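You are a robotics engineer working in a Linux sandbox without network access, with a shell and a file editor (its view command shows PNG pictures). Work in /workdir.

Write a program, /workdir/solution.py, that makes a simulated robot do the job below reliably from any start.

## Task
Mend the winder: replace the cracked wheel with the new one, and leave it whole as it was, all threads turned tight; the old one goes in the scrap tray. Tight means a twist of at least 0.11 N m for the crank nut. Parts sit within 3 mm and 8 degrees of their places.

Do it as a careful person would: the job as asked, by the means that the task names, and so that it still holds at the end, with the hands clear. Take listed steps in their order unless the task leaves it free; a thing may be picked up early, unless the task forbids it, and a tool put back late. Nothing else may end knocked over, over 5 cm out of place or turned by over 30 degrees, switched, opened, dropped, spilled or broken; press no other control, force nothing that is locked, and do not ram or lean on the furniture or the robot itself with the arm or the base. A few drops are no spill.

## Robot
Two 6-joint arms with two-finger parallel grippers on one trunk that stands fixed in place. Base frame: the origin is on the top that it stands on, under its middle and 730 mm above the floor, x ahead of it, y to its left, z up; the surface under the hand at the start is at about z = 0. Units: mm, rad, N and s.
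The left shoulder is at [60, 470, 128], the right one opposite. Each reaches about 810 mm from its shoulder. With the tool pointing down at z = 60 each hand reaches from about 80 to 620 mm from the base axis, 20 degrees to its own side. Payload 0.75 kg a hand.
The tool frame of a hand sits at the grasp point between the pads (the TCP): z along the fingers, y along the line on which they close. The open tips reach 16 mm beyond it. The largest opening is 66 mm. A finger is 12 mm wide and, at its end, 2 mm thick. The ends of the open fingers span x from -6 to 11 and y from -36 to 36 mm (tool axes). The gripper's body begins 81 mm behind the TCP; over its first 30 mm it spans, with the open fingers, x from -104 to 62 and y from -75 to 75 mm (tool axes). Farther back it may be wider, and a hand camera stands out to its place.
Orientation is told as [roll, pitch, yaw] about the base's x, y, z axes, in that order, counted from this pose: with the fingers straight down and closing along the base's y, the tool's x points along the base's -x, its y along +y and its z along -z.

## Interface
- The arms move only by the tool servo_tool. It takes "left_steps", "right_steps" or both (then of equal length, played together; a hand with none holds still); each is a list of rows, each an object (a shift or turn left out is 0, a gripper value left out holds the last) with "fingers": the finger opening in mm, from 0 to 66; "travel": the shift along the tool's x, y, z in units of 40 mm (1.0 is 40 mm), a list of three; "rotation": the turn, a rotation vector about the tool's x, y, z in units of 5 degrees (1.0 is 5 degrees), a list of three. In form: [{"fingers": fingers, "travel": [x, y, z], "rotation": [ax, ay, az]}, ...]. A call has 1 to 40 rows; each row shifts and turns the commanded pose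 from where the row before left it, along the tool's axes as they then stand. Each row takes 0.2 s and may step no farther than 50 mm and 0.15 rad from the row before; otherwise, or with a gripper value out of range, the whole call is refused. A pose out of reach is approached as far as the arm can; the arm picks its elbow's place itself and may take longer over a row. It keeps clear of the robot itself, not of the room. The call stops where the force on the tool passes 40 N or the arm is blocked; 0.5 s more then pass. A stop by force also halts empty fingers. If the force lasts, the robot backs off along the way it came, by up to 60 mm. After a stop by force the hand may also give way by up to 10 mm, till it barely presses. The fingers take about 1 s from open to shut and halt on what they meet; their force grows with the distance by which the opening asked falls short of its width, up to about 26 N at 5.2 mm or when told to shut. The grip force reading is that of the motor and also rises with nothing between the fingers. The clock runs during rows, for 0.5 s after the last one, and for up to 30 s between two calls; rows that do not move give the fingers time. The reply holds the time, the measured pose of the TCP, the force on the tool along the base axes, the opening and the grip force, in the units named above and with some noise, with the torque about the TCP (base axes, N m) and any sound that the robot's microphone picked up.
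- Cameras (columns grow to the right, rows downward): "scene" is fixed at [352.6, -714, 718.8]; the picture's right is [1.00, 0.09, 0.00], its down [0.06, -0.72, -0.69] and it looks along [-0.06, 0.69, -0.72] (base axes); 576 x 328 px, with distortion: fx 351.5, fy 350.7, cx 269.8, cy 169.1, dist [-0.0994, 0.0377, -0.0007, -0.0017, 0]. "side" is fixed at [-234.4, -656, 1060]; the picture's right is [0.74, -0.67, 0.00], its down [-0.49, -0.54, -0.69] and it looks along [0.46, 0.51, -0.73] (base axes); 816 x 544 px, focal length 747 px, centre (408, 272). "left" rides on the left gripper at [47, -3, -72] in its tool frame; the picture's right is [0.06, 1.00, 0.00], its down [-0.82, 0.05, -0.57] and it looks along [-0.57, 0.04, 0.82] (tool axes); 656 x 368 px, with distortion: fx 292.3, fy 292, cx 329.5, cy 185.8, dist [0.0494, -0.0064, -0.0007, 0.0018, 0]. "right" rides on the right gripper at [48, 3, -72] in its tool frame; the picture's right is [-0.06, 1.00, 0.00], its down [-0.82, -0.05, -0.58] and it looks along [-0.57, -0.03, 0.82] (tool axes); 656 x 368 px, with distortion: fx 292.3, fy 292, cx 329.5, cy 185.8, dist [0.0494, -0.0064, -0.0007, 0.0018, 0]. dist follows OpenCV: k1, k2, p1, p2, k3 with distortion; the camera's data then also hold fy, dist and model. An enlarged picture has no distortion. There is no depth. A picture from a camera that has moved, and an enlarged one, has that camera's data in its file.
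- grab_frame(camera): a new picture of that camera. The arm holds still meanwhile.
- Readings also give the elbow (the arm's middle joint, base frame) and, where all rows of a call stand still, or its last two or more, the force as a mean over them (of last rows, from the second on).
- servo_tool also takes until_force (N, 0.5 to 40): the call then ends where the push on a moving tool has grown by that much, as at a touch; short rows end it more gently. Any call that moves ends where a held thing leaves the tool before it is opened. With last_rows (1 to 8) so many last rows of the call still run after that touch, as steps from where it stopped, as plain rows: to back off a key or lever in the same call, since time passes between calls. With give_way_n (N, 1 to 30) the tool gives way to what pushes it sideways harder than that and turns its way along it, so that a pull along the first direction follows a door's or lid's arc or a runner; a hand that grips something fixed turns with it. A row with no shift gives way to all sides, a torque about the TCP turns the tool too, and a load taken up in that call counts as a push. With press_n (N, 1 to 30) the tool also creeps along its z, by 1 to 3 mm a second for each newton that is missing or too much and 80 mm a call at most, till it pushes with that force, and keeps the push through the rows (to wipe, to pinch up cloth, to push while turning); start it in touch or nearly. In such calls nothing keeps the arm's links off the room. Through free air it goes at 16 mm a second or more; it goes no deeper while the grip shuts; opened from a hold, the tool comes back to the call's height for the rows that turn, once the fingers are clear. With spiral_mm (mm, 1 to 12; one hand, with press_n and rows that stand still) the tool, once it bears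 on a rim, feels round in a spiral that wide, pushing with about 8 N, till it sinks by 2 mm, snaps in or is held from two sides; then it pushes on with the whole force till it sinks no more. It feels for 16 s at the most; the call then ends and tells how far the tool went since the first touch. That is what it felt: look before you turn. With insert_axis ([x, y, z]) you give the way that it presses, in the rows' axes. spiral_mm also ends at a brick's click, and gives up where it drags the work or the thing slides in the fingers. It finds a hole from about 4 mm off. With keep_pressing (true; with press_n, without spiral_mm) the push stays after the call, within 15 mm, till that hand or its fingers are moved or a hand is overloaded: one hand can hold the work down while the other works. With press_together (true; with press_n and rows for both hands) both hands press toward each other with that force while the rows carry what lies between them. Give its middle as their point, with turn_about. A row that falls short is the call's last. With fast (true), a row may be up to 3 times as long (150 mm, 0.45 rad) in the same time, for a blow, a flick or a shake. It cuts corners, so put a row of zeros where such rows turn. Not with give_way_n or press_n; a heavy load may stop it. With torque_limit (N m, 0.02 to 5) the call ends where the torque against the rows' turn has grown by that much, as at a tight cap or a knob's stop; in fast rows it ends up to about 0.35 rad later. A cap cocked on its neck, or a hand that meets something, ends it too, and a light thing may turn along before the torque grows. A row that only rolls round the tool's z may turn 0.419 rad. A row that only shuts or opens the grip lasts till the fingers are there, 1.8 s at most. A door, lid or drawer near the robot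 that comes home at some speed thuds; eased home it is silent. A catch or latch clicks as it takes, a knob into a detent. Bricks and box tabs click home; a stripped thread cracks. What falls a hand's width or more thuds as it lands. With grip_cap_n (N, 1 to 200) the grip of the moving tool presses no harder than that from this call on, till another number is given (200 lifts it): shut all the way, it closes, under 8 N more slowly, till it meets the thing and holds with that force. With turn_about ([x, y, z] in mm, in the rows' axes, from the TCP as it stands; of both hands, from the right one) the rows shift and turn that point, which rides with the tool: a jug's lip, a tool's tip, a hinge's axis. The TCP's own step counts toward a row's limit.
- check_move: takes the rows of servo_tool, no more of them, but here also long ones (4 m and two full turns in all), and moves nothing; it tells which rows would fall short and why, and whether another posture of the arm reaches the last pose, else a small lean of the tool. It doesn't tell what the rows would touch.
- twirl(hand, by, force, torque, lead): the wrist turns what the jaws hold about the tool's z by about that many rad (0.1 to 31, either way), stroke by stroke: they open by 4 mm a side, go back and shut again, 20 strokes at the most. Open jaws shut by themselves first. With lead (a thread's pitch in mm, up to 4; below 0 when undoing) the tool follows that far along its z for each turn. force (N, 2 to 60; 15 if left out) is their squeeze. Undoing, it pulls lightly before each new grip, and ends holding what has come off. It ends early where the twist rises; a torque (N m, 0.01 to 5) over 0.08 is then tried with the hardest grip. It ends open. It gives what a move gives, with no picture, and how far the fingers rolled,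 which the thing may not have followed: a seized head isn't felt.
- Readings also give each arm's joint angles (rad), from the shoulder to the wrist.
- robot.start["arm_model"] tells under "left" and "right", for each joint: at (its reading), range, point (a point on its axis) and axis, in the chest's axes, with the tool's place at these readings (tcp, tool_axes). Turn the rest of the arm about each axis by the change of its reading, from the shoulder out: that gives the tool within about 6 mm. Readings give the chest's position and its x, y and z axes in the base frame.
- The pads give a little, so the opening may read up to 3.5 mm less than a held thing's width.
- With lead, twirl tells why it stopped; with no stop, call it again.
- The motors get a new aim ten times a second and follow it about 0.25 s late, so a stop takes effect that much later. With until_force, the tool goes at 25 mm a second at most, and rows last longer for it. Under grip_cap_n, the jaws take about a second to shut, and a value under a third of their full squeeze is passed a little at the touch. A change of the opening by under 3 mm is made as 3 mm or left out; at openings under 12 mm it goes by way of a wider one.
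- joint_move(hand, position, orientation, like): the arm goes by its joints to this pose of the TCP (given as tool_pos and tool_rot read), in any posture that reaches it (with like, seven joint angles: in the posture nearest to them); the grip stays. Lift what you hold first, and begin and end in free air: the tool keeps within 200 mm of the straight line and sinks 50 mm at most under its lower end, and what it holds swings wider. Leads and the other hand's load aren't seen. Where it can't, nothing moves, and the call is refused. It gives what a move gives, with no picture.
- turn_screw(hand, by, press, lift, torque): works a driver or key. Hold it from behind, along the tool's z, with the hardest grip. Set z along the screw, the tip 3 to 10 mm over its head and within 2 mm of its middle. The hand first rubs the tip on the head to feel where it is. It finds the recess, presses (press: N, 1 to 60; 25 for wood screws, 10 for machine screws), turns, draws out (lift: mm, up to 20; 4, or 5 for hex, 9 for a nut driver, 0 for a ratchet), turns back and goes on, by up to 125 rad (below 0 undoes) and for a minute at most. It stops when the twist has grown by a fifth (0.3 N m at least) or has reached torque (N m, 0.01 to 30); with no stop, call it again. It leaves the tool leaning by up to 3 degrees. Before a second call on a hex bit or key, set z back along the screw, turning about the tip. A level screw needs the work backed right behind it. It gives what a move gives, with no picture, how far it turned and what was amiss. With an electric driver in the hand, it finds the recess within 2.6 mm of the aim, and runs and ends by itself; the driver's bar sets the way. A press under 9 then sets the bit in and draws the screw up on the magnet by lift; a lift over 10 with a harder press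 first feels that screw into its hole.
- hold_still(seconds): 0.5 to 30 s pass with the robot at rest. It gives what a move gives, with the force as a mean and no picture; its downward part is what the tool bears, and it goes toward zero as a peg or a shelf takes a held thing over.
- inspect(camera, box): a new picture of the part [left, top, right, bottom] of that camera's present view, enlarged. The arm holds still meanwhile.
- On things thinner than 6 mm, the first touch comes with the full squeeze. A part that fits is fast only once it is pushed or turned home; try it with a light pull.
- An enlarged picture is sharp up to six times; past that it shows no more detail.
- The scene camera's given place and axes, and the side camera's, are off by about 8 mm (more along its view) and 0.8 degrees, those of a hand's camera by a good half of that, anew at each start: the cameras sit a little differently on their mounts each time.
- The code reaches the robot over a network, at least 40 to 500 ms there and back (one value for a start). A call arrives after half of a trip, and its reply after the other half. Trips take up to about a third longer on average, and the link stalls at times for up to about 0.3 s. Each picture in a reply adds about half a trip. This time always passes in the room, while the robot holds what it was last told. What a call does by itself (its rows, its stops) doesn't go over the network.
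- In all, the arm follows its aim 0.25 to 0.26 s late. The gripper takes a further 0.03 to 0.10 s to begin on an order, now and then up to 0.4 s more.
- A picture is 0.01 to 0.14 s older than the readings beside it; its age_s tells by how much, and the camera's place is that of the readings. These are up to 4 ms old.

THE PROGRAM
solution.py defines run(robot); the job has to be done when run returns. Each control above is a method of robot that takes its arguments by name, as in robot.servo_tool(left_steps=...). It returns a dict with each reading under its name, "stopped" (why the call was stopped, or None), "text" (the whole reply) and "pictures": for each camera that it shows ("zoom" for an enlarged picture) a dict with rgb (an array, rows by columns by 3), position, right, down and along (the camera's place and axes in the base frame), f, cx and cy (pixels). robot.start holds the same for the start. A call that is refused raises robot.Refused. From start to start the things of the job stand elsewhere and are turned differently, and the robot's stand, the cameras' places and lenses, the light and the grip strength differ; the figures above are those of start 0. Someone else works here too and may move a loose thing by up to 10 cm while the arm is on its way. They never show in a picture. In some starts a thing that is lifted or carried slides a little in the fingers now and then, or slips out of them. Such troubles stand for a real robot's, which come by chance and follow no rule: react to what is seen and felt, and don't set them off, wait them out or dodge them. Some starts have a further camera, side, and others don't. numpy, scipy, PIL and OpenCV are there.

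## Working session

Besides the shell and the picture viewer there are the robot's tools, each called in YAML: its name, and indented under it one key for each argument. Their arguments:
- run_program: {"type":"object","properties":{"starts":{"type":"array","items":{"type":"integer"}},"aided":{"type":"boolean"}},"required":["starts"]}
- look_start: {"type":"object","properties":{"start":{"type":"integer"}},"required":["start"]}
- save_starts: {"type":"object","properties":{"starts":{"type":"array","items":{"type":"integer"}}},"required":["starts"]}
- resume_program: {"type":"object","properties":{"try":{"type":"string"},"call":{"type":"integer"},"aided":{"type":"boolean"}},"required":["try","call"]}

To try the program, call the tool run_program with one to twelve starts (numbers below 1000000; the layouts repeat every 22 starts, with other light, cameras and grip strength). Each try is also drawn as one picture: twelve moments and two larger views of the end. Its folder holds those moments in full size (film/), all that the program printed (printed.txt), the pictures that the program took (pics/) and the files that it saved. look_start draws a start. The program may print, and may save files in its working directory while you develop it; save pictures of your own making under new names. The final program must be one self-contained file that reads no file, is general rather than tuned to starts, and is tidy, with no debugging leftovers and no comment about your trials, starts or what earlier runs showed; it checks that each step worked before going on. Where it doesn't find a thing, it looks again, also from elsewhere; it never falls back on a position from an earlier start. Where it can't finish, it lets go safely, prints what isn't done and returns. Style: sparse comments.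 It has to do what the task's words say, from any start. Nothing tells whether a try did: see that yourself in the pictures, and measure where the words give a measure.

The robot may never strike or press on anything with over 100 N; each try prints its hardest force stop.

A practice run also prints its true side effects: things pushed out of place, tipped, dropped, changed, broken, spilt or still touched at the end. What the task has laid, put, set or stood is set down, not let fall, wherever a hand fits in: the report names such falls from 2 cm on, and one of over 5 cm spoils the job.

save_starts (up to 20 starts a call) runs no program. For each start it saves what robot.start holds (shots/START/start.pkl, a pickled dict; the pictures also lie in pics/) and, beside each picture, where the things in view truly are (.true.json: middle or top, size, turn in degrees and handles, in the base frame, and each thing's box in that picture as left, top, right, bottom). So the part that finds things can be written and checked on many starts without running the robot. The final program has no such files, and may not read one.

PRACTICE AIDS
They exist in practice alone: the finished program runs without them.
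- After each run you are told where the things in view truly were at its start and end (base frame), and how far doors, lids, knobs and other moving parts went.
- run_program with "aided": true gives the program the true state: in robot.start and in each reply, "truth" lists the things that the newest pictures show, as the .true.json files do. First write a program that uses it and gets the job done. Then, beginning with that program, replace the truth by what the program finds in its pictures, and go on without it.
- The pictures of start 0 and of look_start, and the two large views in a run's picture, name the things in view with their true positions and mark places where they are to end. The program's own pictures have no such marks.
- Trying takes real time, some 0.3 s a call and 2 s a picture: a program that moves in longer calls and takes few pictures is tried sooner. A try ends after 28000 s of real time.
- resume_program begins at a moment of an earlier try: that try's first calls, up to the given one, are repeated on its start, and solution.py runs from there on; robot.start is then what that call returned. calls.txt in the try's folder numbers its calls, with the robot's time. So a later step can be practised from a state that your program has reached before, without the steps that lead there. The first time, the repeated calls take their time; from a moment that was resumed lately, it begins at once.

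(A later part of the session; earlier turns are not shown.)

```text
truly, at the start (base frame, mm): new wheel middle [423.0, 361.0, 27.0], turned 55.0 degrees; crank middle [372.0, 162.0, 84.0], turned 90.0 degrees; crank nut middle [372.0, 140.0, 76.0], turned -90.0 degrees; cracked wheel middle [372.0, 140.0, 49.0], turned -90.0 degrees; scrap tray top [372.0, -160.0, 12.0], turned -90.0 degrees; winder base middle [372.0, 90.0, 87.0], turned -90.0 degrees; parts board middle [372.0, 90.0, 4.0], turned -90.0 degrees; scrap tray middle [372.0, -160.0, 23.0], turned -90.0 degrees; winder leaflet middle [627.0, 80.0, 133.0], turned -91.0 degrees
truly, at the end (base frame, mm): new wheel middle [372.0, 140.0, 49.0], turned 179.0 degrees; crank middle [372.0, 162.0, 84.0], turned 89.0 degrees; crank nut middle [372.0, 140.0, 76.0], turned -153.0 degrees; cracked wheel middle [371.0, -158.0, 31.0], turned -57.0 degrees; scrap tray top [372.0, -160.0, 12.0], turned -90.0 degrees; thread reel middle [277.0, -490.0, 21.0], turned -90.0 degrees; scrap tray middle [372.0, -160.0, 23.0], turned -90.0 degrees; parts board middle [372.0, 90.0, 4.0], turned -90.0 degrees; winder base middle [372.0, 90.0, 87.0], turned -90.0 degrees
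ttled in 0 [0.2 0.5 0. ] [ 2.  4. 29.]
[264 537s] grip [-0.3 -0.5 20. ] yaw 94.7 tip [-0.2  0.1]
[268 548s] see nut: n 90 share 0.94 d [ 0.1 -0.   0.1] [-0. -0. -0.] sd [0.  0.1 0.1] [0.1 0.1 0.9]
[268 548s]     nut [363.2 136.8  70.1] yaw -0.9 tip [-0.1  0. ] | tool [363.7 136.1  90.3] yaw 94.0 tip [-0.3  0.2]
[268 548s] settled in 0 [-0.5  0.7 -0.3] [ 3.  6. 26.]
[268 548s] grip [ 0.5 -0.6 20.2] yaw 94.9 tip [-0.3  0.2]
[271 555s] twist -1.4 -0.037 23.3
[272 556s] twist -1.47 -0.019 23.3
[273 557s] twist -1.69 -0.038 23.3
[274 559s] twist -1.91 -0.012 23.3
[275 560s] twist -2.13 -0.053 23.3
[276 561s] twist -2.35 -0.005 23.3
[277 563s] twist -2.57 -0.037 23.3
[279 567s] see nut: n 83 share 0.86 d [-0.  -0.2  0.1] [-0. -0. -0.] sd [0.  0.1 0.1] [0.1 0.1 0.9]
[279 567s]     nut [363.2 136.6  69.4] yaw -0.9 tip [-0.1  0. ] | tool [364.  136.6  90. ] yaw 94.7 tip [-0.4  0.2]
[279 567s] settled in 0 [-0.9  0.1 -0.6] [ 3.  7. 14.]
[279 567s] grip [ 0.8 -0.1 20.6] yaw 95.5 tip [-0.3  0.1]
[281 570s] twist 2.43 -0.024 24.8
[282 572s] twist 2.36 -0.025 24.8
[283 573s] twist 2.15 -0.027 24.8
[284 574s] twist 1.92 -0.029 24.8
[285 576s] twist 1.7 -0.005 24.8
[286 577s] twist 1.48 -0.029 24.8
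[287 578s] twist 1.26 -0.02 24.8
[288 580s] twist 1.04 -0.042 24.8
[289 581s] twist 0.82 -0.019 24.8
[290 582s] twist 0.6 -0.039 24.8
[291 584s] twist 0.38 -0.022 24.8
[292 585s] twist 0.16 -0.017 24.8
[293 586s] twist -0.06 0.06 24.8
[294 588s] twist -0.28 -0.035 23.7
[295 589s] twist -0.35 -0.03 23.3
[296 590s] twist -0.42 0.114 23.3
[297 592s] twist -0.48 0.126 23.3
[300 595s] twist -0.55 0.159 23.3
[303 599s] twist -0.63 0.142 23.3
[306 602s] twist -0.69 0.186 23.3
[309 606s] twist -0.76 0.255 23.3
[309 606s] friction [0.08 0.1  0.08 0.09 0.08 0.09]
[311 608s] see nut: n 87 share 0.91 d [ 0.4 -0.4 -0. ] [0. 0. 0.] sd [0.1 0.1 0.2] [0.2 0.2 0.9]
[311 608s]     nut [363.6 136.3  68.8] yaw -0.9 tip [-0.1  0. ] | tool [364.  137.3  89.7] yaw -49.5 tip [-0.4  0.2]
[312 611s] ===== set the crank as it stood
[315 615s] see winder: n 194 share 0.97 d [ 0.2  1.1 -0.2] [ 0.1 -0.1  0.2] sd [0.1 0.1 0.2] [0.1 0.1 0.1]
[315 615s]     winder [363.7 136.2   0. ] yaw -0.6 tip [ 0. -0.] | tool [343.8 137.1 181.2] yaw -1.1 tip [0.1 0. ]
[316 615s] see crank: n 67 share 0.91 d [ 0.4  0.2 -0.6] [-0.1  0.1 -0.2] sd [0.2 0.1 0.6] [0.5 0.6 0.3]
[316 615s]     crank [363.8 136.2  57.5] yaw -0.8 tip [0.1 0.1] | tool [343.6 136.9 181.2] yaw -1.1 tip [0.1 0. ]
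The winder is mended.
[319 624s] cpu 22

start 124: the program ran to its end; ended at 492 s after 288 calls; force stops 0; side effects: none; picture: runs/035_start124/film.png
truly, at the start (base frame, mm): new wheel middle [334.0, 318.0, 27.0], turned 135.0 degrees; crank middle [372.0, 162.0, 84.0], turned 90.0 degrees; crank nut middle [372.0, 140.0, 76.0], turned -90.0 degrees; cracked wheel middle [372.0, 140.0, 49.0], turned -90.0 degrees; scrap tray top [372.0, -160.0, 12.0], turned -90.0 degrees; winder base middle [372.0, 90.0, 87.0], turned -90.0 degrees; parts board middle [372.0, 90.0, 4.0], turned -90.0 degrees; scrap tray middle [372.0, -160.0, 23.0], turned -90.0 degrees; winder leaflet middle [604.0, 135.0, 133.0], turned -88.0 degrees
truly, at the end (base frame, mm): new wheel middle [372.0, 140.0, 49.0], turned -90.0 degrees; crank middle [372.0, 162.0, 84.0], turned 90.0 degrees; crank nut middle [372.0, 140.0, 76.0], turned -153.0 degrees; cracked wheel middle [374.0, -160.0, 31.0], turned -119.0 degrees; scrap tray top [372.0, -160.0, 12.0], turned -90.0 degrees; thread reel middle [277.0, -490.0, 21.0], turned -90.0 degrees; scrap tray middle [372.0, -160.0, 23.0], turned -90.0 degrees; parts board middle [372.0, 90.0, 4.0], turned -90.0 degrees; winder base middle [372.0, 90.0, 87.0], turned -90.0 degrees
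-0.4 20.1] yaw 97.5 tip [-0.2  0.2]
[237 423s] see nut: n 78 share 0.81 d [ 0.2 -0.3  0.1] [-0. -0. -0.] sd [0.  0.1 0.1] [0.2 0.2 0.9]
[237 423s]     nut [377.5 145.6  71.1] yaw 0.2 tip [-0.  0.] | tool [377.9 145.9  91.6] yaw 97.3 tip [-0.2  0.3]
[237 423s] settled in 0 [-0.4 -0.3 -0.5] [5. 4. 5.]
[237 423s] grip [ 0.4  0.3 20.5] yaw 97.2 tip [-0.2  0.2]
[241 432s] see nut: n 78 share 0.81 d [0.2 0.  0.1] [-0. -0. -0.] sd [0.  0.1 0.1] [0.2 0.2 0.9]
[241 432s]     nut [377.6 145.6  70.4] yaw 0.2 tip [-0.  0.] | tool [378.2 144.4  91.1] yaw 97.4 tip [-0.3  0.5]
[242 434s] settled in 1 [-0.2  0.7  0.2] [8. 4. 4.]
[242 434s] grip [ 0.1 -0.6 19.8] yaw 97.3 tip [-0.2  0.4]
[246 443s] see nut: n 83 share 0.86 d [ 0.   0.1 -0. ] [ 0. -0. -0.] sd [0.  0.1 0.1] [0.1 0.1 0.9]
[246 443s]     nut [377.6 145.8  69.5] yaw 0.2 tip [-0.  0.] | tool [378.5 144.9  89.7] yaw 97.3 tip [-0.2  0.7]
[247 444s] settled in 1 [ 0.5  0.  -0.3] [ 7. -2.  6.]
[247 444s] grip [-0.5  0.1 20.3] yaw 97.2 tip [0.1 0.4]
[250 449s] twist 1.82 0.023 23.4
[251 450s] twist 1.75 0.005 23.4
[252 451s] twist 1.52 0.026 23.4
[253 452s] twist 1.3 0.024 23.4
[254 453s] twist 1.08 -0.015 23.4
[255 454s] twist 0.87 0.037 23.1
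[256 455s] twist 0.79 0.018 23.1
[257 456s] twist 0.72 0.026 23.1
[258 457s] twist 0.66 0.06 23.1
[259 458s] twist 0.59 -0.01 23.1
[260 459s] twist 0.52 0.019 23.1
[261 460s] twist 0.45 0.018 23.1
[262 461s] twist 0.23 0.001 23.1
[263 462s] twist 0.01 0.019 23.1
[264 464s] twist -0.21 0.01 23.1
[265 465s] twist -0.43 0.129 23.1
[268 467s] twist -0.5 0.145 23.1
[269 468s] twist -0.57 0.135 23.1
[272 471s] twist -0.64 0.19 23.1
[275 474s] twist -0.71 0.148 23.1
[278 477s] twist -0.77 0.304 23.4
[278 477s] friction [0.06 0.05 0.06 0.06 0.05 0.05 0.09]
[280 478s] see nut: n 88 share 0.92 d [ 0.2 -0.5  0.3] [-0.1 -0.   0. ] sd [0.1 0.1 0.2] [0.2 0.2 0.9]
[280 478s]     nut [377.7 145.5  69.1] yaw 0.2 tip [-0.  0.] | tool [377.8 145.6  89.3] yaw -46.3 tip [-0.1  0.6]
[281 481s] ===== set the crank as it stood
[284 485s] see winder: n 191 share 0.95 d [ 0.7  0.3 -0.4] [ 0.2  0.  -0.2] sd [0.1 0.1 0.2] [0.1 0.1 0.1]
[284 485s]     winder [378.  144.8   0. ] yaw -0.0 tip [ 0. -0.] | tool [358.2 145.3 181.6] yaw -0.2 tip [-0.1  0.4]
[285 485s] see crank: n 66 share 0.94 d [ 0.6 -0.2 -0.3] [-0.1  0.1  1.3] sd [0.2 0.2 0.6] [0.6 0.6 0.3]
[285 485s]     crank [378.2 144.7  57.7] yaw 1.2 tip [0.1 0. ] | tool [357.9 145.4 181.7] yaw -0.2 tip [-0.1  0.4]
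The winder is mended.
[288 492s] cpu 17

start 125: the program ran to its end; ended at 580 s after 335 calls; force stops 0; side effects: none; picture: runs/035_start125/film.png
truly, at the start (base frame, mm): new wheel middle [348.0, 177.0, 27.0], turned 17.0 degrees; crank middle [372.0, 12.0, 84.0], turned 90.0 degrees; crank nut middle [372.0, -10.0, 76.0], turned -90.0 degrees; cracked wheel middle [372.0, -10.0, 49.0], turned -90.0 degrees; scrap tray top [372.0, -310.0, 12.0], turned -90.0 degrees; winder base middle [372.0, -60.0, 87.0], turned -90.0 degrees; parts board middle [372.0, -60.0, 4.0], turned -90.0 degrees; scrap tray middle [372.0, -310.0, 23.0], turned -90.0 degrees; winder leaflet middle [630.0, -53.0, 133.0], turned -88.0 degrees
truly, at the end (base frame, mm): new wheel middle [371.0, -10.0, 49.0], turned 90.0 degrees; crank middle [371.0, 12.0, 84.0], turned 90.0 degrees; crank nut middle [371.0, -10.0, 76.0], turned 132.0 degrees; cracked wheel middle [378.0, -310.0, 31.0], turned -88.0 degrees; scrap tray top [372.0, -310.0, 12.0], turned -90.0 degrees; scrap tray middle [372.0, -310.0, 23.0], turned -90.0 degrees; winder base middle [371.0, -60.0, 87.0], turned -90.0 degrees; parts board middle [372.0, -60.0, 4.0], turned -90.0 degrees
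[280 502s]     nut [361.6  -6.1  71. ] yaw -0.1 tip [-0.  0.] | tool [361.5  -5.1  91.7] yaw -160.0 tip [0.3 0.2]
[280 502s] settled in 0 [ 0.1 -1.  -0.7] [ 3. -5.  4.]
[280 502s] grip [-0.   1.  20.7] yaw -160.0 tip [0.3 0.2]
[284 512s] see nut: n 83 share 0.86 d [0.1 0.5 0. ] [-0. -0.  0.] sd [0.1 0.1 0.1] [0.2 0.2 0.8]
[284 512s]     nut [361.7  -5.6  70.2] yaw -0.1 tip [-0.  0.] | tool [361.7  -4.8  90. ] yaw -159.8 tip [0.3 0.3]
[284 512s] settled in 0 [ 0.1 -0.7  0.3] [ 5. -5.  1.]
[284 512s] grip [-0.   0.8 19.7] yaw -159.8 tip [0.3 0.3]
[288 522s] see nut: n 88 share 0.92 d [ 0.2  0.1 -0. ] [ 0. -0.  0.] sd [0.1 0.1 0.2] [0.2 0.2 0.8]
[288 522s]     nut [361.9  -5.5  69.4] yaw -0.1 tip [-0.  0.] | tool [362.3  -4.2  90.3] yaw -160.2 tip [0.3 0.2]
[289 524s] settled in 1 [ 0.3 -0.5 -0.9] [ 8. -8.  2.]
[289 524s] grip [-0.2  0.6 20.9] yaw -159.8 tip [0.5 0.5]
[291 527s] twist 2.42 0.017 24.5
[292 528s] twist 2.35 -0.017 24.5
[293 529s] twist 2.13 0.004 24.5
[294 531s] twist 1.91 -0.01 24.5
[295 532s] twist 1.69 0.009 24.5
[296 533s] twist 1.48 0.004 24.5
[297 534s] twist 1.25 0.023 24.5
[298 535s] twist 1.03 0.018 24.5
[299 536s] twist 0.81 0.004 24.5
[300 538s] twist 0.59 -0.028 24.2
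[301 539s] twist 0.52 -0.025 23.2
[302 540s] twist 0.45 0.036 23.2
[303 541s] twist 0.38 0.009 23.2
[304 542s] twist 0.32 0.008 23.2
[305 543s] twist 0.24 0.002 23.2
[306 544s] twist 0.18 0.002 23.2
[307 546s] twist 0.1 0.002 23.2
[308 547s] twist -0.11 -0.014 23.0
[309 548s] twist -0.34 0.067 23.0
[310 549s] twist -0.4 0.09 23.0
[313 552s] twist -0.47 0.131 23.0
[316 555s] twist -0.54 0.144 23.0
[319 558s] twist -0.61 0.134 23.0
[322 561s] twist -0.68 0.185 23.0
[325 564s] twist -0.75 0.351 23.5
[325 564s] friction [0.06 0.07 0.05 0.06 0.07 0.07]
[327 566s] see nut: n 83 share 0.86 d [0.4 0.3 0.1] [ 0.  0. -0.] sd [0.1 0.1 0.2] [0.2 0.2 0.9]
[327 566s]     nut [362.2  -5.2  68.9] yaw -0.1 tip [-0.  0.] | tool [362.9  -4.9  92. ] yaw 56.1 tip [0.5 0.5]
[328 568s] ===== set the crank as it stood
[331 573s] see winder: n 163 share 0.96 d [ 0.3  0.4 -0.1] [ 0.2 -0.1 -0. ] sd [0.2 0.1 0.3] [0.1 0.2 0.1]
[331 573s]     winder [361.7  -6.1  -0. ] yaw -0.2 tip [-0.  0.] | tool [342.3  -6.4 180.4] yaw -0.3 tip [-4.1 -6.7]
[332 573s] see crank: n 70 share 0.86 d [ 0.8 -0.2 -0.6] [-0.1 -0.   1.2] sd [0.2 0.2 0.6] [0.5 0.6 0.3]
[332 573s]     crank [361.9  -6.1  57.4] yaw 1.0 tip [0.  0.1] | tool [341.8  -6.2 180.4] yaw -0.3 tip [-4.1 -6.7]
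The winder is mended.
[335 580s] cpu 19

start 126: the program ran to its end; ended at 556 s after 329 calls; force stops 0; side effects: none; picture: runs/035_start126/film.png
truly, at the start (base frame, mm): new wheel middle [381.0, 214.0, 27.0], turned -112.0 degrees; crank middle [322.0, 62.0, 84.0], turned 90.0 degrees; crank nut middle [322.0, 40.0, 76.0], turned -90.0 degrees; cracked wheel middle [322.0, 40.0, 49.0], turned -90.0 degrees; scrap tray top [322.0, -260.0, 12.0], turned -90.0 degrees; winder base middle [322.0, -10.0, 87.0], turned -90.0 degrees; parts board middle [322.0, -10.0, 4.0], turned -90.0 degrees; scrap tray middle [322.0, -260.0, 23.0], turned -90.0 degrees; winder leaflet middle [586.0, -14.0, 133.0], turned -91.0 degrees
truly, at the end (base frame, mm): new wheel middle [322.0, 40.0, 49.0], turned -91.0 degrees; crank middle [323.0, 63.0, 84.0], turned 89.0 degrees; crank nut middle [322.0, 40.0, 76.0], turned 124.0 degrees; cracked wheel middle [326.0, -261.0, 31.0], turned 80.0 degrees; scrap tray top [322.0, -260.0, 12.0], turned -90.0 degrees; scrap tray middle [322.0, -260.0, 23.0], turned -90.0 degrees; thread reel middle [227.0, -590.0, 21.0], turned -90.0 degrees; winder base middle [322.0, -10.0, 87.0], turned -90.0 degrees; parts board middle [322.0, -10.0, 4.0], turned -90.0 degrees
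5 d [0.2 0.2 0.2] [ 0. -0.  0.] sd [0.  0.1 0.1] [0.1 0.1 0.8]
[275 484s]     nut [324.7  46.6  70.8] yaw 1.2 tip [0. 0.] | tool [324.3  46.1  89.8] yaw 80.1 tip [0.2 0.1]
[276 485s] settled in 1 [ 0.8 -0.5  1.1] [-4. -5.  7.]
[276 485s] grip [-0.7  0.5 18.9] yaw 83.6 tip [ 0.3 -0.3]
[280 495s] see nut: n 90 share 0.94 d [-0.3 -0.1  0.1] [-0. -0. -0.] sd [0.  0.1 0.1] [0.1 0.1 0.8]
[280 495s]     nut [324.4  46.5  70.1] yaw 1.2 tip [0. 0.] | tool [324.1  46.   87.9] yaw 80.6 tip [ 0.1 -0. ]
[284 499s] settled in 4 [-0.3  0.   0.6] [-3. -0. -1.]
[284 499s] grip [ 0.3 -0.1 19.4] yaw 84.0 tip [ 0.  -0.2]
[287 505s] twist -1.86 -0.014 23.2
[288 506s] twist -1.93 -0.001 23.2
[289 507s] twist -2.0 0.013 23.2
[290 508s] twist -2.07 -0.024 23.2
[291 509s] twist -2.13 0.006 23.2
[292 510s] twist -2.21 0.001 23.2
[293 511s] twist -2.27 0.016 23.2
[294 512s] twist -2.5 0.037 23.2
[295 514s] twist -2.72 0.002 23.2
[297 517s] see nut: n 92 share 0.96 d [-0.   0.1 -0.1] [ 0. -0. -0.] sd [0.  0.1 0.1] [0.1 0.1 0.8]
[297 517s]     nut [324.3  46.6  69.2] yaw 1.2 tip [0. 0.] | tool [324.9  46.   88. ] yaw 80.4 tip [ 0.1 -0.3]
[300 521s] settled in 3 [-0.5 -0.4 -0.7] [-11.  -4.  -1.]
[300 521s] grip [ 0.5  0.2 20.7] yaw 84.0 tip [ 0.2 -0.6]
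[302 524s] twist 2.51 0.008 24.6
[303 525s] twist 2.44 0.029 24.6
[304 526s] twist 2.22 -0.01 24.6
[305 527s] twist 2.0 0.032 24.6
[306 528s] twist 1.78 -0.017 24.6
[307 529s] twist 1.57 -0.018 24.6
[308 530s] twist 1.34 0.017 24.6
[309 531s] twist 1.12 -0.028 24.6
[310 532s] twist 0.9 -0.002 24.6
[311 533s] twist 0.68 0.011 24.6
[312 534s] twist 0.46 0.135 24.6
[313 535s] twist 0.4 0.105 24.6
[316 538s] twist 0.32 0.162 24.6
[319 541s] twist 0.26 0.209 24.6
[319 541s] friction [ 0.04 -0.    0.05  0.05  0.07  0.06]
[321 542s] see nut: n 81 share 0.84 d [-0.3 -0.1 -0.2] [ 0.1  0.  -0. ] sd [0.1 0.1 0.2] [0.2 0.2 0.8]
[321 542s]     nut [324.2  46.4  68.8] yaw 1.2 tip [-0. -0.] | tool [323.   47.4  89.7] yaw -62.8 tip [ 0.6 -0.9]
[322 544s] ===== set the crank as it stood
[325 550s] see winder: n 188 share 0.95 d [1.  1.  0.2] [ 0.1 -0.2 -0.3] sd [0.1 0.1 0.2] [0.1 0.1 0.1]
[325 550s]     winder [324.5  46.5   0. ] yaw 1.0 tip [0. 0.] | tool [304.   46.1 180.4] yaw 1.5 tip [ 0.3 -0.1]
[326 550s] see crank: n 69 share 0.93 d [ 0.6  0.  -0.5] [-0.1  0.1  0. ] sd [0.2 0.1 0.6] [0.5 0.6 0.3]
[326 550s]     crank [324.7  46.4  57.5] yaw 1.0 tip [0.1 0. ] | tool [303.6  46.1 180.4] yaw 1.5 tip [ 0.4 -0.2]
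The winder is mended.
[329 556s] cpu 20

start 127: the program ran to its end; ended at 503 s after 291 calls; force stops 0; side effects: none; picture: runs/035_start127/film.png
truly, at the start (base frame, mm): new wheel middle [408.0, 163.0, 27.0], turned -175.0 degrees; crank middle [322.0, 12.0, 84.0], turned 90.0 degrees; crank nut middle [322.0, -10.0, 76.0], turned -90.0 degrees; cracked wheel middle [322.0, -10.0, 49.0], turned -90.0 degrees; scrap tray top [322.0, -310.0, 12.0], turned -90.0 degrees; winder base middle [322.0, -60.0, 87.0], turned -90.0 degrees; parts board middle [322.0, -60.0, 4.0], turned -90.0 degrees; scrap tray middle [322.0, -310.0, 23.0], turned -90.0 degrees; winder leaflet middle [589.0, -60.0, 133.0], turned -90.0 degrees
truly, at the end (base frame, mm): new wheel middle [318.0, -12.0, 49.0], turned -179.0 degrees; crank middle [317.0, 11.0, 84.0], turned 91.0 degrees; crank nut middle [318.0, -12.0, 76.0], turned 134.0 degrees; cracked wheel middle [325.0, -309.0, 31.0], turned -74.0 degrees; scrap tray top [322.0, -310.0, 12.0], turned -90.0 degrees; scrap tray middle [322.0, -310.0, 23.0], turned -90.0 degrees; winder base middle [319.0, -62.0, 87.0], turned -89.0 degrees; parts board middle [322.0, -60.0, 4.0], turned -90.0 degrees
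 [321.8 -11.4  91. ] yaw -160.2 tip [-0.2  0.1]
[231 421s] settled in 1 [0.5 0.1 1.6] [ 3. -3.  3.]
[231 421s] grip [-0.5 -0.1 18.4] yaw -157.3 tip [0.2 0.1]
[235 431s] see nut: n 77 share 0.80 d [-0.6 -0.2 -0. ] [-0.  0.  0.] sd [0.1 0.  0.1] [0.2 0.2 0.9]
[235 431s]     nut [320.4 -12.2  70.3] yaw 0.7 tip [-0.  0.] | tool [320.9 -12.5  88.7] yaw -160.1 tip [0.3 0.3]
[236 432s] settled in 1 [-0.5 -0.5  1.7] [ 1. -2.  1.]
[236 432s] grip [ 0.5  0.5 18.3] yaw -157.1 tip [0.1 0. ]
[240 442s] see nut: n 81 share 0.84 d [ 0.2 -0.1 -0.1] [-0. -0.  0.] sd [0.1 0.  0.1] [0.1 0.1 0.9]
[240 442s]     nut [320.6 -12.3  69.4] yaw 0.7 tip [-0.  0.] | tool [321.5 -11.7  88.3] yaw -160.0 tip [-0.1  0.1]
[241 444s] settled in 1 [-0.5 -0.1  0.9] [ 3. -1.  8.]
[241 444s] grip [ 0.5  0.2 19.1] yaw -157.5 tip [0.1 0.2]
[243 447s] twist 2.47 -0.017 24.8
[244 448s] twist 2.41 0.012 24.8
[245 449s] twist 2.18 -0.006 24.8
[246 450s] twist 1.96 0.031 24.8
[247 451s] twist 1.74 0.031 24.8
[248 452s] twist 1.53 0.063 24.8
[249 454s] twist 1.45 0.011 24.8
[250 455s] twist 1.38 0.022 24.8
[251 456s] twist 1.31 -0.018 24.8
[252 457s] twist 1.24 0.052 24.8
[253 458s] twist 1.18 0.003 24.8
[254 459s] twist 1.11 -0.008 24.8
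[255 460s] twist 0.88 -0.008 24.8
[256 461s] twist 0.66 -0.049 24.8
[257 462s] twist 0.45 0.023 24.8
[258 464s] twist 0.23 0.003 24.8
[259 465s] twist 0.0 0.134 24.8
[260 466s] twist -0.06 0.115 24.8
[261 467s] twist -0.13 0.022 24.4
[262 468s] twist -0.21 -0.006 23.7
[263 469s] twist -0.27 0.033 23.3
[266 472s] twist -0.35 0.114 23.3
[269 475s] twist -0.41 0.132 23.3
[272 478s] twist -0.48 0.172 23.3
[275 481s] twist -0.55 0.169 23.3
[278 484s] twist -0.62 0.188 23.3
[281 487s] twist -0.69 0.332 23.3
[281 487s] friction [0.07 0.1  0.05 0.05 0.05 0.06]
[283 488s] see nut: n 75 share 0.78 d [0.2 0.2 0.1] [-0.  0. -0.] sd [0.1 0.1 0.2] [0.2 0.2 0.9]
[283 488s]     nut [320.8 -12.1  68.9] yaw 0.7 tip [-0.  0.] | tool [319.8 -12.5  88.8] yaw 56.7 tip [0.1 0.3]
[284 491s] ===== set the crank as it stood
[287 495s] see winder: n 186 share 0.95 d [-2.  -2.7 -1. ] [0.  0.  1.1] sd [0.2 0.1 0.3] [0.1 0.1 0.1]
[287 495s]     winder [322.  -12.8  -0. ] yaw 1.7 tip [-0.  0.] | tool [303.4 -10.4 180.2] yaw 0.6 tip [-0.3 -0.8]
[288 495s] see crank: n 65 share 0.96 d [ 0.5 -0.3 -0.6] [-0.1  0.   0.9] sd [0.2 0.2 0.6] [0.6 0.6 0.3]
[288 495s]     crank [322.1 -12.8  57.4] yaw 2.6 tip [0.  0.1] | tool [303.1 -10.2 180.3] yaw 0.6 tip [-0.3 -0.8]
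The winder is mended.
[291 503s] cpu 16

start 128: the program ran to its end; ended at 480 s after 272 calls; force stops 0; side effects: none; picture: runs/035_start128/film.png
truly, at the start (base frame, mm): new wheel middle [366.0, 304.0, 27.0], turned -147.0 degrees; crank middle [322.0, 62.0, 84.0], turned 90.0 degrees; crank nut middle [322.0, 40.0, 76.0], turned -90.0 degrees; cracked wheel middle [322.0, 40.0, 49.0], turned -90.0 degrees; scrap tray top [322.0, -260.0, 12.0], turned -90.0 degrees; winder base middle [322.0, -10.0, 87.0], turned -90.0 degrees; parts board middle [322.0, -10.0, 4.0], turned -90.0 degrees; winder leaflet middle [565.0, -47.0, 133.0], turned -91.0 degrees; scrap tray middle [322.0, -260.0, 23.0], turned -90.0 degrees
truly, at the end (base frame, mm): new wheel middle [320.0, 41.0, 49.0], turned -178.0 degrees; crank middle [319.0, 64.0, 84.0], turned 92.0 degrees; crank nut middle [320.0, 41.0, 76.0], turned 151.0 degrees; cracked wheel middle [324.0, -258.0, 31.0], turned 75.0 degrees; scrap tray top [322.0, -260.0, 12.0], turned -90.0 degrees; scrap tray middle [322.0, -260.0, 23.0], turned -90.0 degrees; winder base middle [321.0, -9.0, 87.0], turned -90.0 degrees; parts board middle [322.0, -10.0, 4.0], turned -90.0 degrees
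 0.6  0.8 -1.1] [ 0. -5.  6.]
[220 403s] grip [-0.5 -0.8 21.1] yaw 84.6 tip [0.3 0. ]
[224 412s] see nut: n 92 share 0.96 d [0.1 0.1 0.1] [0. 0. 0.] sd [0.  0.1 0.1] [0.1 0.1 0.8]
[224 412s]     nut [326.6  45.3  71. ] yaw 0.4 tip [0. 0.] | tool [325.9  44.2  92.5] yaw 85.3 tip [0.3 0.1]
[225 414s] settled in 1 [ 0.5 -0.5 -0.1] [-4. -4.  2.]
[225 414s] grip [-0.4  0.5 20.1] yaw 84.8 tip [ 0.2 -0.3]
[229 423s] see nut: n 93 share 0.97 d [-0.3  0.1 -0. ] [-0. -0. -0.] sd [0.  0.1 0.1] [0.1 0.1 0.8]
[229 423s]     nut [326.3  45.4  70.2] yaw 0.4 tip [0. 0.] | tool [325.3  44.5  90.5] yaw 85.0 tip [ 0.3 -0. ]
[232 427s] settled in 3 [0.  0.8 0.1] [-1.  1.  2.]
[232 427s] grip [-0.  -0.8 19.9] yaw 84.8 tip [-0.1 -0.1]
[236 436s] see nut: n 93 share 0.97 d [ 0.   0.1 -0.2] [-0. -0.  0.] sd [0.  0.1 0.1] [0.1 0.1 0.8]
[236 436s]     nut [326.3  45.5  69.2] yaw 0.4 tip [0. 0.] | tool [326.4  44.2  89.9] yaw 85.1 tip [-0.1 -0. ]
[237 438s] settled in 1 [0.6 0.  0.3] [-3. -3.  4.]
[237 438s] grip [-0.6 -0.1 19.7] yaw 84.7 tip [ 0.1 -0.2]
[239 440s] twist 2.41 0.021 24.7
[240 442s] twist 2.35 -0.03 24.7
[241 443s] twist 2.13 0.005 24.7
[242 444s] twist 1.91 -0.071 24.7
[243 445s] twist 1.68 -0.014 24.5
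[244 446s] twist 1.47 -0.005 24.5
[245 447s] twist 1.25 -0.028 24.5
[246 448s] twist 1.03 -0.003 24.5
[247 449s] twist 0.81 -0.023 24.5
[248 450s] twist 0.59 0.006 24.5
[249 452s] twist 0.37 0.007 24.5
[250 452s] twist 0.15 0.029 24.5
[251 454s] twist -0.07 0.032 24.3
[252 455s] twist -0.29 0.05 23.2
[253 456s] twist -0.36 0.109 23.2
[254 457s] twist -0.43 0.123 23.2
[255 458s] twist -0.5 0.133 23.2
[256 459s] twist -0.57 0.134 23.2
[259 462s] twist -0.64 0.147 23.2
[262 465s] twist -0.71 0.215 23.2
[262 465s] friction [0.04 0.07 0.09 0.06 0.11 0.09]
[264 466s] see nut: n 82 share 0.85 d [-0.  -0.2  0. ] [ 0.  0. -0.] sd [0.1 0.1 0.2] [0.2 0.2 0.9]
[264 466s]     nut [326.3  45.2  68.8] yaw 0.4 tip [0. 0.] | tool [326.1  46.1  88.6] yaw -58.4 tip [ 0.3 -0.4]
[265 469s] ===== set the crank as it stood
[268 473s] see winder: n 191 share 0.95 d [-1.1  1.2  0. ] [ 0.  -0.   0.4] sd [0.1 0.1 0.2] [0.1 0.1 0.1]
[268 473s]     winder [326.2  45.2   0. ] yaw 0.8 tip [0. 0.] | tool [307.2  44.1 178.7] yaw -0.2 tip [0.2 0. ]
[269 473s] see crank: n 66 share 0.93 d [ 0.4  0.1 -0.4] [-0.1  0.   2.1] sd [0.2 0.2 0.6] [0.5 0.6 0.3]
[269 473s]     crank [326.4  45.2  57.6] yaw 2.9 tip [0.  0.1] | tool [306.9  44.  178.7] yaw -0.2 tip [0.2 0. ]
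The winder is mended.
[272 480s] cpu 15

start 129: the program ran to its end; ended at 566 s after 302 calls; force stops 0; side effects: none; picture: runs/035_start129/film.png
truly, at the start (base frame, mm): new wheel middle [443.0, 328.0, 27.0], turned 21.0 degrees; crank middle [372.0, 162.0, 84.0], turned 90.0 degrees; crank nut middle [372.0, 140.0, 76.0], turned -90.0 degrees; cracked wheel middle [372.0, 140.0, 49.0], turned -90.0 degrees; scrap tray top [372.0, -160.0, 12.0], turned -90.0 degrees; winder base middle [372.0, 90.0, 87.0], turned -90.0 degrees; scrap tray middle [372.0, -160.0, 23.0], turned -90.0 degrees; parts board middle [372.0, 90.0, 4.0], turned -90.0 degrees; winder leaflet middle [632.0, 131.0, 133.0], turned -92.0 degrees
truly, at the end (base frame, mm): new wheel middle [372.0, 140.0, 49.0], turned 1.0 degrees; crank middle [372.0, 163.0, 84.0], turned 91.0 degrees; crank nut middle [372.0, 141.0, 76.0], turned 165.0 degrees; cracked wheel middle [382.0, -161.0, 31.0], turned -122.0 degrees; scrap tray top [372.0, -160.0, 12.0], turned -90.0 degrees; thread reel middle [277.0, -490.0, 21.0], turned -90.0 degrees; scrap tray middle [372.0, -160.0, 23.0], turned -90.0 degrees; parts board middle [372.0, 90.0, 4.0], turned -90.0 degrees; winder base middle [372.0, 91.0, 87.0], turned -90.0 degrees
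. -0.]
[236 467s] grip [ 0.3  0.1 21.1] yaw 96.2 tip [ 0.  -0.4]
[240 477s] see nut: n 83 share 0.86 d [ 0.2 -0.   0. ] [-0. -0. -0.] sd [0.  0.1 0.1] [0.2 0.2 0.9]
[240 477s]     nut [370.2 148.6  70.1] yaw 1.0 tip [0. 0.] | tool [370.8 148.   91.4] yaw 95.7 tip [-0.2 -0.3]
[240 477s] settled in 0 [-0.7  0.6 -1.3] [-6.  3. 26.]
[240 477s] grip [ 0.6 -0.7 21.3] yaw 94.7 tip [-0.2 -0.4]
[243 485s] twist -1.66 0.04 23.2
[244 486s] twist -1.73 0.005 23.2
[245 487s] twist -1.95 -0.007 23.2
[246 489s] twist -2.17 -0.059 23.2
[247 490s] twist -2.39 -0.008 23.2
[248 491s] twist -2.62 -0.007 23.2
[250 495s] see nut: n 84 share 0.88 d [ 0.4 -0.4  0.1] [-0.  0.  0.] sd [0.  0.1 0.1] [0.2 0.2 0.9]
[250 495s]     nut [370.6 148.2  69.4] yaw 1.0 tip [0. 0.] | tool [371.1 147.2  91.3] yaw 96.3 tip [-0.1 -0.1]
[253 500s] settled in 3 [-0.8  0.1 -0.2] [ 2.  1. -5.]
[253 500s] grip [ 0.8 -0.1 20.2] yaw 96.5 tip [-0.   0.1]
[255 504s] twist 2.45 0.025 24.9
[256 505s] twist 2.38 0.038 24.9
[257 506s] twist 2.16 -0.026 24.9
[258 507s] twist 1.93 0.023 24.9
[259 509s] twist 1.71 -0.035 24.9
[260 510s] twist 1.5 -0.022 24.9
[261 511s] twist 1.27 0.006 24.9
[262 512s] twist 1.05 -0.02 24.9
[263 514s] twist 0.84 0.012 24.9
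[264 515s] twist 0.61 0.013 24.9
[265 516s] twist 0.39 0.013 24.9
[266 518s] twist 0.18 0.071 24.9
[267 519s] twist 0.1 0.116 24.9
[268 520s] twist 0.03 0.093 24.9
[271 524s] twist -0.04 0.164 24.9
[274 527s] twist -0.1 0.151 24.9
[277 530s] twist -0.17 0.126 24.9
[280 534s] twist -0.24 0.179 24.9
[283 537s] twist -0.32 0.11 24.9
[284 538s] twist -0.39 0.088 24.5
[285 540s] twist -0.46 0.036 24.1
[286 541s] twist -0.53 -0.205 23.6
[289 545s] twist -0.59 0.123 23.2
[292 548s] twist -0.66 0.35 23.2
[292 548s] friction [0.08 0.07 0.03 0.05 0.04 0.08]
[294 550s] see nut: n 83 share 0.86 d [ 0.5 -0.5  0.5] [-0. -0. -0.] sd [0.1 0.1 0.2] [0.2 0.2 0.9]
[294 550s]     nut [370.9 147.9  69. ] yaw 1.0 tip [0. 0.] | tool [371.1 147.6  89.1] yaw -47.5 tip [ 0. -0.]
[295 553s] ===== set the crank as it stood
[298 557s] see winder: n 159 share 0.94 d [ 1.2  0.5 -0.2] [ 0.2 -0.1 -0.2] sd [0.2 0.1 0.3] [0.1 0.1 0.1]
[298 557s]     winder [371.  147.6   0. ] yaw 0.9 tip [ 0. -0.] | tool [352.8 147.8 182.1] yaw 1.0 tip [0.1 0.2]
[299 557s] see crank: n 68 share 0.96 d [ 0.4  0.2 -0.1] [0.1 0.  1.1] sd [0.2 0.2 0.6] [0.6 0.6 0.3]
[299 557s]     crank [371.1 147.7  57.9] yaw 2.0 tip [ 0. -0.] | tool [352.5 147.6 182.1] yaw 1.0 tip [0.1 0.2]
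The winder is mended.
[302 566s] cpu 16

start 130: the program ran to its end; ended at 542 s after 326 calls; force stops 0; side effects: none; picture: runs/035_start130/film.png
truly, at the start (base frame, mm): new wheel middle [383.0, 332.0, 27.0], turned -24.0 degrees; crank middle [322.0, 112.0, 84.0], turned 90.0 degrees; crank nut middle [322.0, 90.0, 76.0], turned -90.0 degrees; cracked wheel middle [322.0, 90.0, 49.0], turned -90.0 degrees; scrap tray top [322.0, -210.0, 12.0], turned -90.0 degrees; winder base middle [322.0, 40.0, 87.0], turned -90.0 degrees; parts board middle [322.0, 40.0, 4.0], turned -90.0 degrees; scrap tray middle [322.0, -210.0, 23.0], turned -90.0 degrees; winder leaflet middle [565.0, 13.0, 133.0], turned -91.0 degrees
truly, at the end (base frame, mm): new wheel middle [321.0, 91.0, 49.0], turned 2.0 degrees; crank middle [320.0, 113.0, 84.0], turned 92.0 degrees; crank nut middle [321.0, 91.0, 76.0], turned 168.0 degrees; cracked wheel middle [323.0, -208.0, 31.0], turned -63.0 degrees; scrap tray top [322.0, -210.0, 12.0], turned -90.0 degrees; scrap tray middle [322.0, -210.0, 23.0], turned -90.0 degrees; thread reel middle [227.0, -540.0, 21.0], turned -90.0 degrees; parts board middle [322.0, 40.0, 4.0], turned -90.0 degrees; winder base middle [321.0, 41.0, 87.0], turned -90.0 degrees
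1 -0.4]
[269 466s] settled in 1 [ 0.2  1.  -0.4] [ 1. -2.  7.]
[269 466s] grip [-0.2 -1.  20.4] yaw 88.2 tip [0.1 0. ]
[273 475s] see nut: n 93 share 0.97 d [-0.3  0.2 -0. ] [-0.  0.  0.] sd [0.  0.1 0.1] [0.1 0.1 0.9]
[273 475s]     nut [326.5  93.9  70.1] yaw -0.1 tip [-0.  0.] | tool [326.4  94.1  90.6] yaw 91.0 tip [ 0.3 -0.2]
[276 479s] settled in 3 [-0.1 -0.5  0.9] [-3. -2.  0.]
[276 479s] grip [ 0.2  0.5 19.1] yaw 88.6 tip [ 0.1 -0.2]
[279 485s] twist -1.51 -0.014 24.4
[280 486s] twist -1.59 -0.025 24.4
[281 487s] twist -1.81 0.002 24.4
[282 488s] twist -2.03 0.02 24.4
[283 489s] twist -2.25 0.01 24.4
[284 490s] twist -2.47 0.001 24.4
[285 491s] twist -2.68 0.024 24.4
[287 495s] see nut: n 93 share 0.97 d [ 0.1 -0.1  0. ] [-0. -0.  0.] sd [0.  0.1 0.1] [0.1 0.1 0.9]
[287 495s]     nut [326.6  93.9  69.2] yaw -0.1 tip [-0.  0.] | tool [326.6  94.5  88.7] yaw 90.8 tip [ 0.  -0.2]
[288 497s] settled in 1 [-0.8  0.5  0.6] [1. 3. 1.]
[288 497s] grip [ 0.7 -0.5 19.4] yaw 88.6 tip [-0.1  0.1]
[290 500s] twist 2.38 0.023 24.4
[291 501s] twist 2.3 -0.055 24.4
[292 502s] twist 2.09 0.002 23.3
[293 503s] twist 2.02 0.012 23.3
[294 504s] twist 1.96 0.041 23.3
[295 505s] twist 1.88 -0.027 23.3
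[296 506s] twist 1.81 -0.008 23.3
[297 507s] twist 1.74 -0.006 23.3
[298 508s] twist 1.66 0.003 23.3
[299 509s] twist 1.45 -0.007 23.3
[300 510s] twist 1.23 0.001 23.3
[301 512s] twist 1.01 -0.007 23.3
[302 513s] twist 0.79 0.001 23.3
[303 514s] twist 0.57 0.02 23.3
[304 515s] twist 0.35 0.053 23.3
[305 516s] twist 0.13 -0.018 23.3
[306 517s] twist -0.09 0.023 23.3
[309 520s] twist -0.31 0.133 23.3
[310 521s] twist -0.38 0.135 23.3
[313 524s] twist -0.45 0.139 23.3
[316 526s] twist -0.51 0.21 23.3
[316 526s] friction [0.06 0.03 0.09 0.07 0.04 0.13]
[318 528s] see nut: n 83 share 0.86 d [ 0.8 -0.4  0.3] [-0. -0. -0.] sd [0.1 0.1 0.2] [0.2 0.2 0.9]
[318 528s]     nut [327.1  93.6  68.8] yaw -0.1 tip [-0.  0.] | tool [327.5  93.1  87.9] yaw -53.0 tip [-0.2  0.3]
[319 530s] ===== set the crank as it stood
[322 535s] see winder: n 180 share 0.95 d [-0.8  2.  -0.5] [0.1 0.1 0.3] sd [0.1 0.1 0.2] [0.1 0.1 0.1]
[322 535s]     winder [327.3  93.3   0. ] yaw 0.2 tip [0. 0.] | tool [308.2  92.6 179. ] yaw -0.1 tip [-0.   0.1]
[323 535s] see crank: n 74 share 0.97 d [ 0.5  0.  -0.6] [-0.4 -0.2  2. ] sd [0.2 0.2 0.6] [0.5 0.5 0.3]
[323 535s]     crank [327.4  93.3  57.5] yaw 2.2 tip [-0.2  0.3] | tool [307.9  92.6 179. ] yaw -0.2 tip [-0.   0.1]
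The winder is mended.
[326 542s] cpu 17

start 131: the program ran to its end; ended at 559 s after 355 calls; force stops 0; side effects: none; picture: runs/035_start131/film.png
truly, at the start (base frame, mm): new wheel middle [379.0, 295.0, 27.0], turned -39.0 degrees; crank middle [372.0, 112.0, 84.0], turned 90.0 degrees; crank nut middle [372.0, 90.0, 76.0], turned -90.0 degrees; cracked wheel middle [372.0, 90.0, 49.0], turned -90.0 degrees; scrap tray top [372.0, -210.0, 12.0], turned -90.0 degrees; winder base middle [372.0, 40.0, 87.0], turned -90.0 degrees; scrap tray middle [372.0, -210.0, 23.0], turned -90.0 degrees; parts board middle [372.0, 40.0, 4.0], turned -90.0 degrees; winder leaflet middle [610.0, 92.0, 133.0], turned -91.0 degrees
truly, at the end (base frame, mm): new wheel middle [372.0, 90.0, 49.0], turned 90.0 degrees; crank middle [372.0, 113.0, 84.0], turned 90.0 degrees; crank nut middle [372.0, 90.0, 76.0], turned -155.0 degrees; cracked wheel middle [375.0, -209.0, 31.0], turned -130.0 degrees; scrap tray top [372.0, -210.0, 12.0], turned -90.0 degrees; scrap tray middle [372.0, -210.0, 23.0], turned -90.0 degrees; thread reel middle [277.0, -540.0, 21.0], turned -90.0 degrees; parts board middle [372.0, 40.0, 4.0], turned -90.0 degrees; winder base middle [372.0, 40.0, 87.0], turned -90.0 degrees
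 nut: n 87 share 0.91 d [0.1 0.2 0. ] [-0. -0. -0.] sd [0.  0.1 0.1] [0.1 0.1 0.9]
[295 492s]     nut [363.3  86.1  70. ] yaw -0.1 tip [-0.  0.] | tool [363.   85.8  90.3] yaw 89.4 tip [ 0.5 -0.4]
[297 494s] settled in 2 [ 0.3  0.4 -0.8] [-6. -8.  1.]
[297 494s] grip [-0.2 -0.5 20.8] yaw 91.6 tip [ 0.5 -0.4]
[300 500s] twist -1.22 -0.002 23.2
[301 501s] twist -1.29 -0.01 23.2
[302 502s] twist -1.51 -0.002 23.1
[303 503s] twist -1.73 0.007 23.1
[304 504s] twist -1.95 -0.023 23.1
[305 505s] twist -2.17 0.004 23.1
[306 506s] twist -2.39 -0.016 23.1
[307 507s] twist -2.61 0.002 23.1
[309 510s] see nut: n 87 share 0.91 d [ 0.1 -0.2 -0. ] [-0. -0. -0.] sd [0.  0.1 0.1] [0.1 0.1 0.9]
[309 510s]     nut [363.4  85.9  69.2] yaw -0.1 tip [-0.  0.] | tool [363.3  84.9  90.2] yaw 89.5 tip [ 0.6 -0.1]
[310 512s] settled in 1 [-0.6  0.3  2.1] [-3. -5.  0.]
[310 512s] grip [ 0.6 -0.4 17.9] yaw 91.6 tip [ 0.3 -0.2]
[312 514s] twist 2.46 -0.001 24.9
[313 515s] twist 2.38 0.017 24.9
[314 516s] twist 2.17 0.004 24.9
[315 517s] twist 1.95 0.002 24.9
[316 518s] twist 1.73 -0.024 24.9
[317 519s] twist 1.51 0.011 24.9
[318 520s] twist 1.3 -0.007 24.9
[319 521s] twist 1.07 0.019 24.9
[320 522s] twist 0.85 0.01 24.9
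[321 523s] twist 0.63 -0.019 24.9
[322 524s] twist 0.42 0.014 24.9
[323 525s] twist 0.2 0.064 24.9
[324 526s] twist 0.12 0.104 24.9
[325 527s] twist 0.05 0.133 24.9
[326 528s] twist -0.02 0.113 24.9
[329 531s] twist -0.08 0.16 24.9
[332 533s] twist -0.16 0.16 24.9
[335 536s] twist -0.23 0.15 24.9
[338 538s] twist -0.29 0.125 24.9
[339 540s] twist -0.36 0.076 24.6
[340 540s] twist -0.44 -0.083 24.2
[341 541s] twist -0.51 -0.045 23.5
[342 542s] twist -0.57 0.044 23.3
[345 545s] twist -0.64 0.239 23.2
[345 545s] friction [0.06 0.05 0.01 0.07 0.1  0.05]
[347 547s] see nut: n 83 share 0.86 d [ 0.1 -0.4 -0. ] [0. 0. 0.] sd [0.1 0.1 0.2] [0.2 0.2 0.9]
[347 547s]     nut [363.5  85.6  68.7] yaw -0.1 tip [-0.  0.] | tool [364.3  85.   86.6] yaw -54.5 tip [ 0.3 -0.1]
[348 549s] ===== set the crank as it stood
[351 553s] see winder: n 191 share 0.94 d [-0.3  0.7  0.3] [ 0.1 -0.1 -0.1] sd [0.1 0.1 0.2] [0.1 0.1 0.1]
[351 553s]     winder [363.5  85.3   0. ] yaw -0.1 tip [ 0. -0.] | tool [344.8  85.4 181. ] yaw 0.2 tip [0.  0.5]
[352 553s] see crank: n 66 share 0.94 d [ 0.5 -0.  -0.7] [-0.2  0.   0.6] sd [0.2 0.1 0.6] [0.5 0.6 0.3]
[352 553s]     crank [363.6  85.3  57.4] yaw 0.5 tip [0.  0.1] | tool [344.5  85.3 181.1] yaw 0.1 tip [0.  0.5]
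The winder is mended.
[355 559s] cpu 20
```

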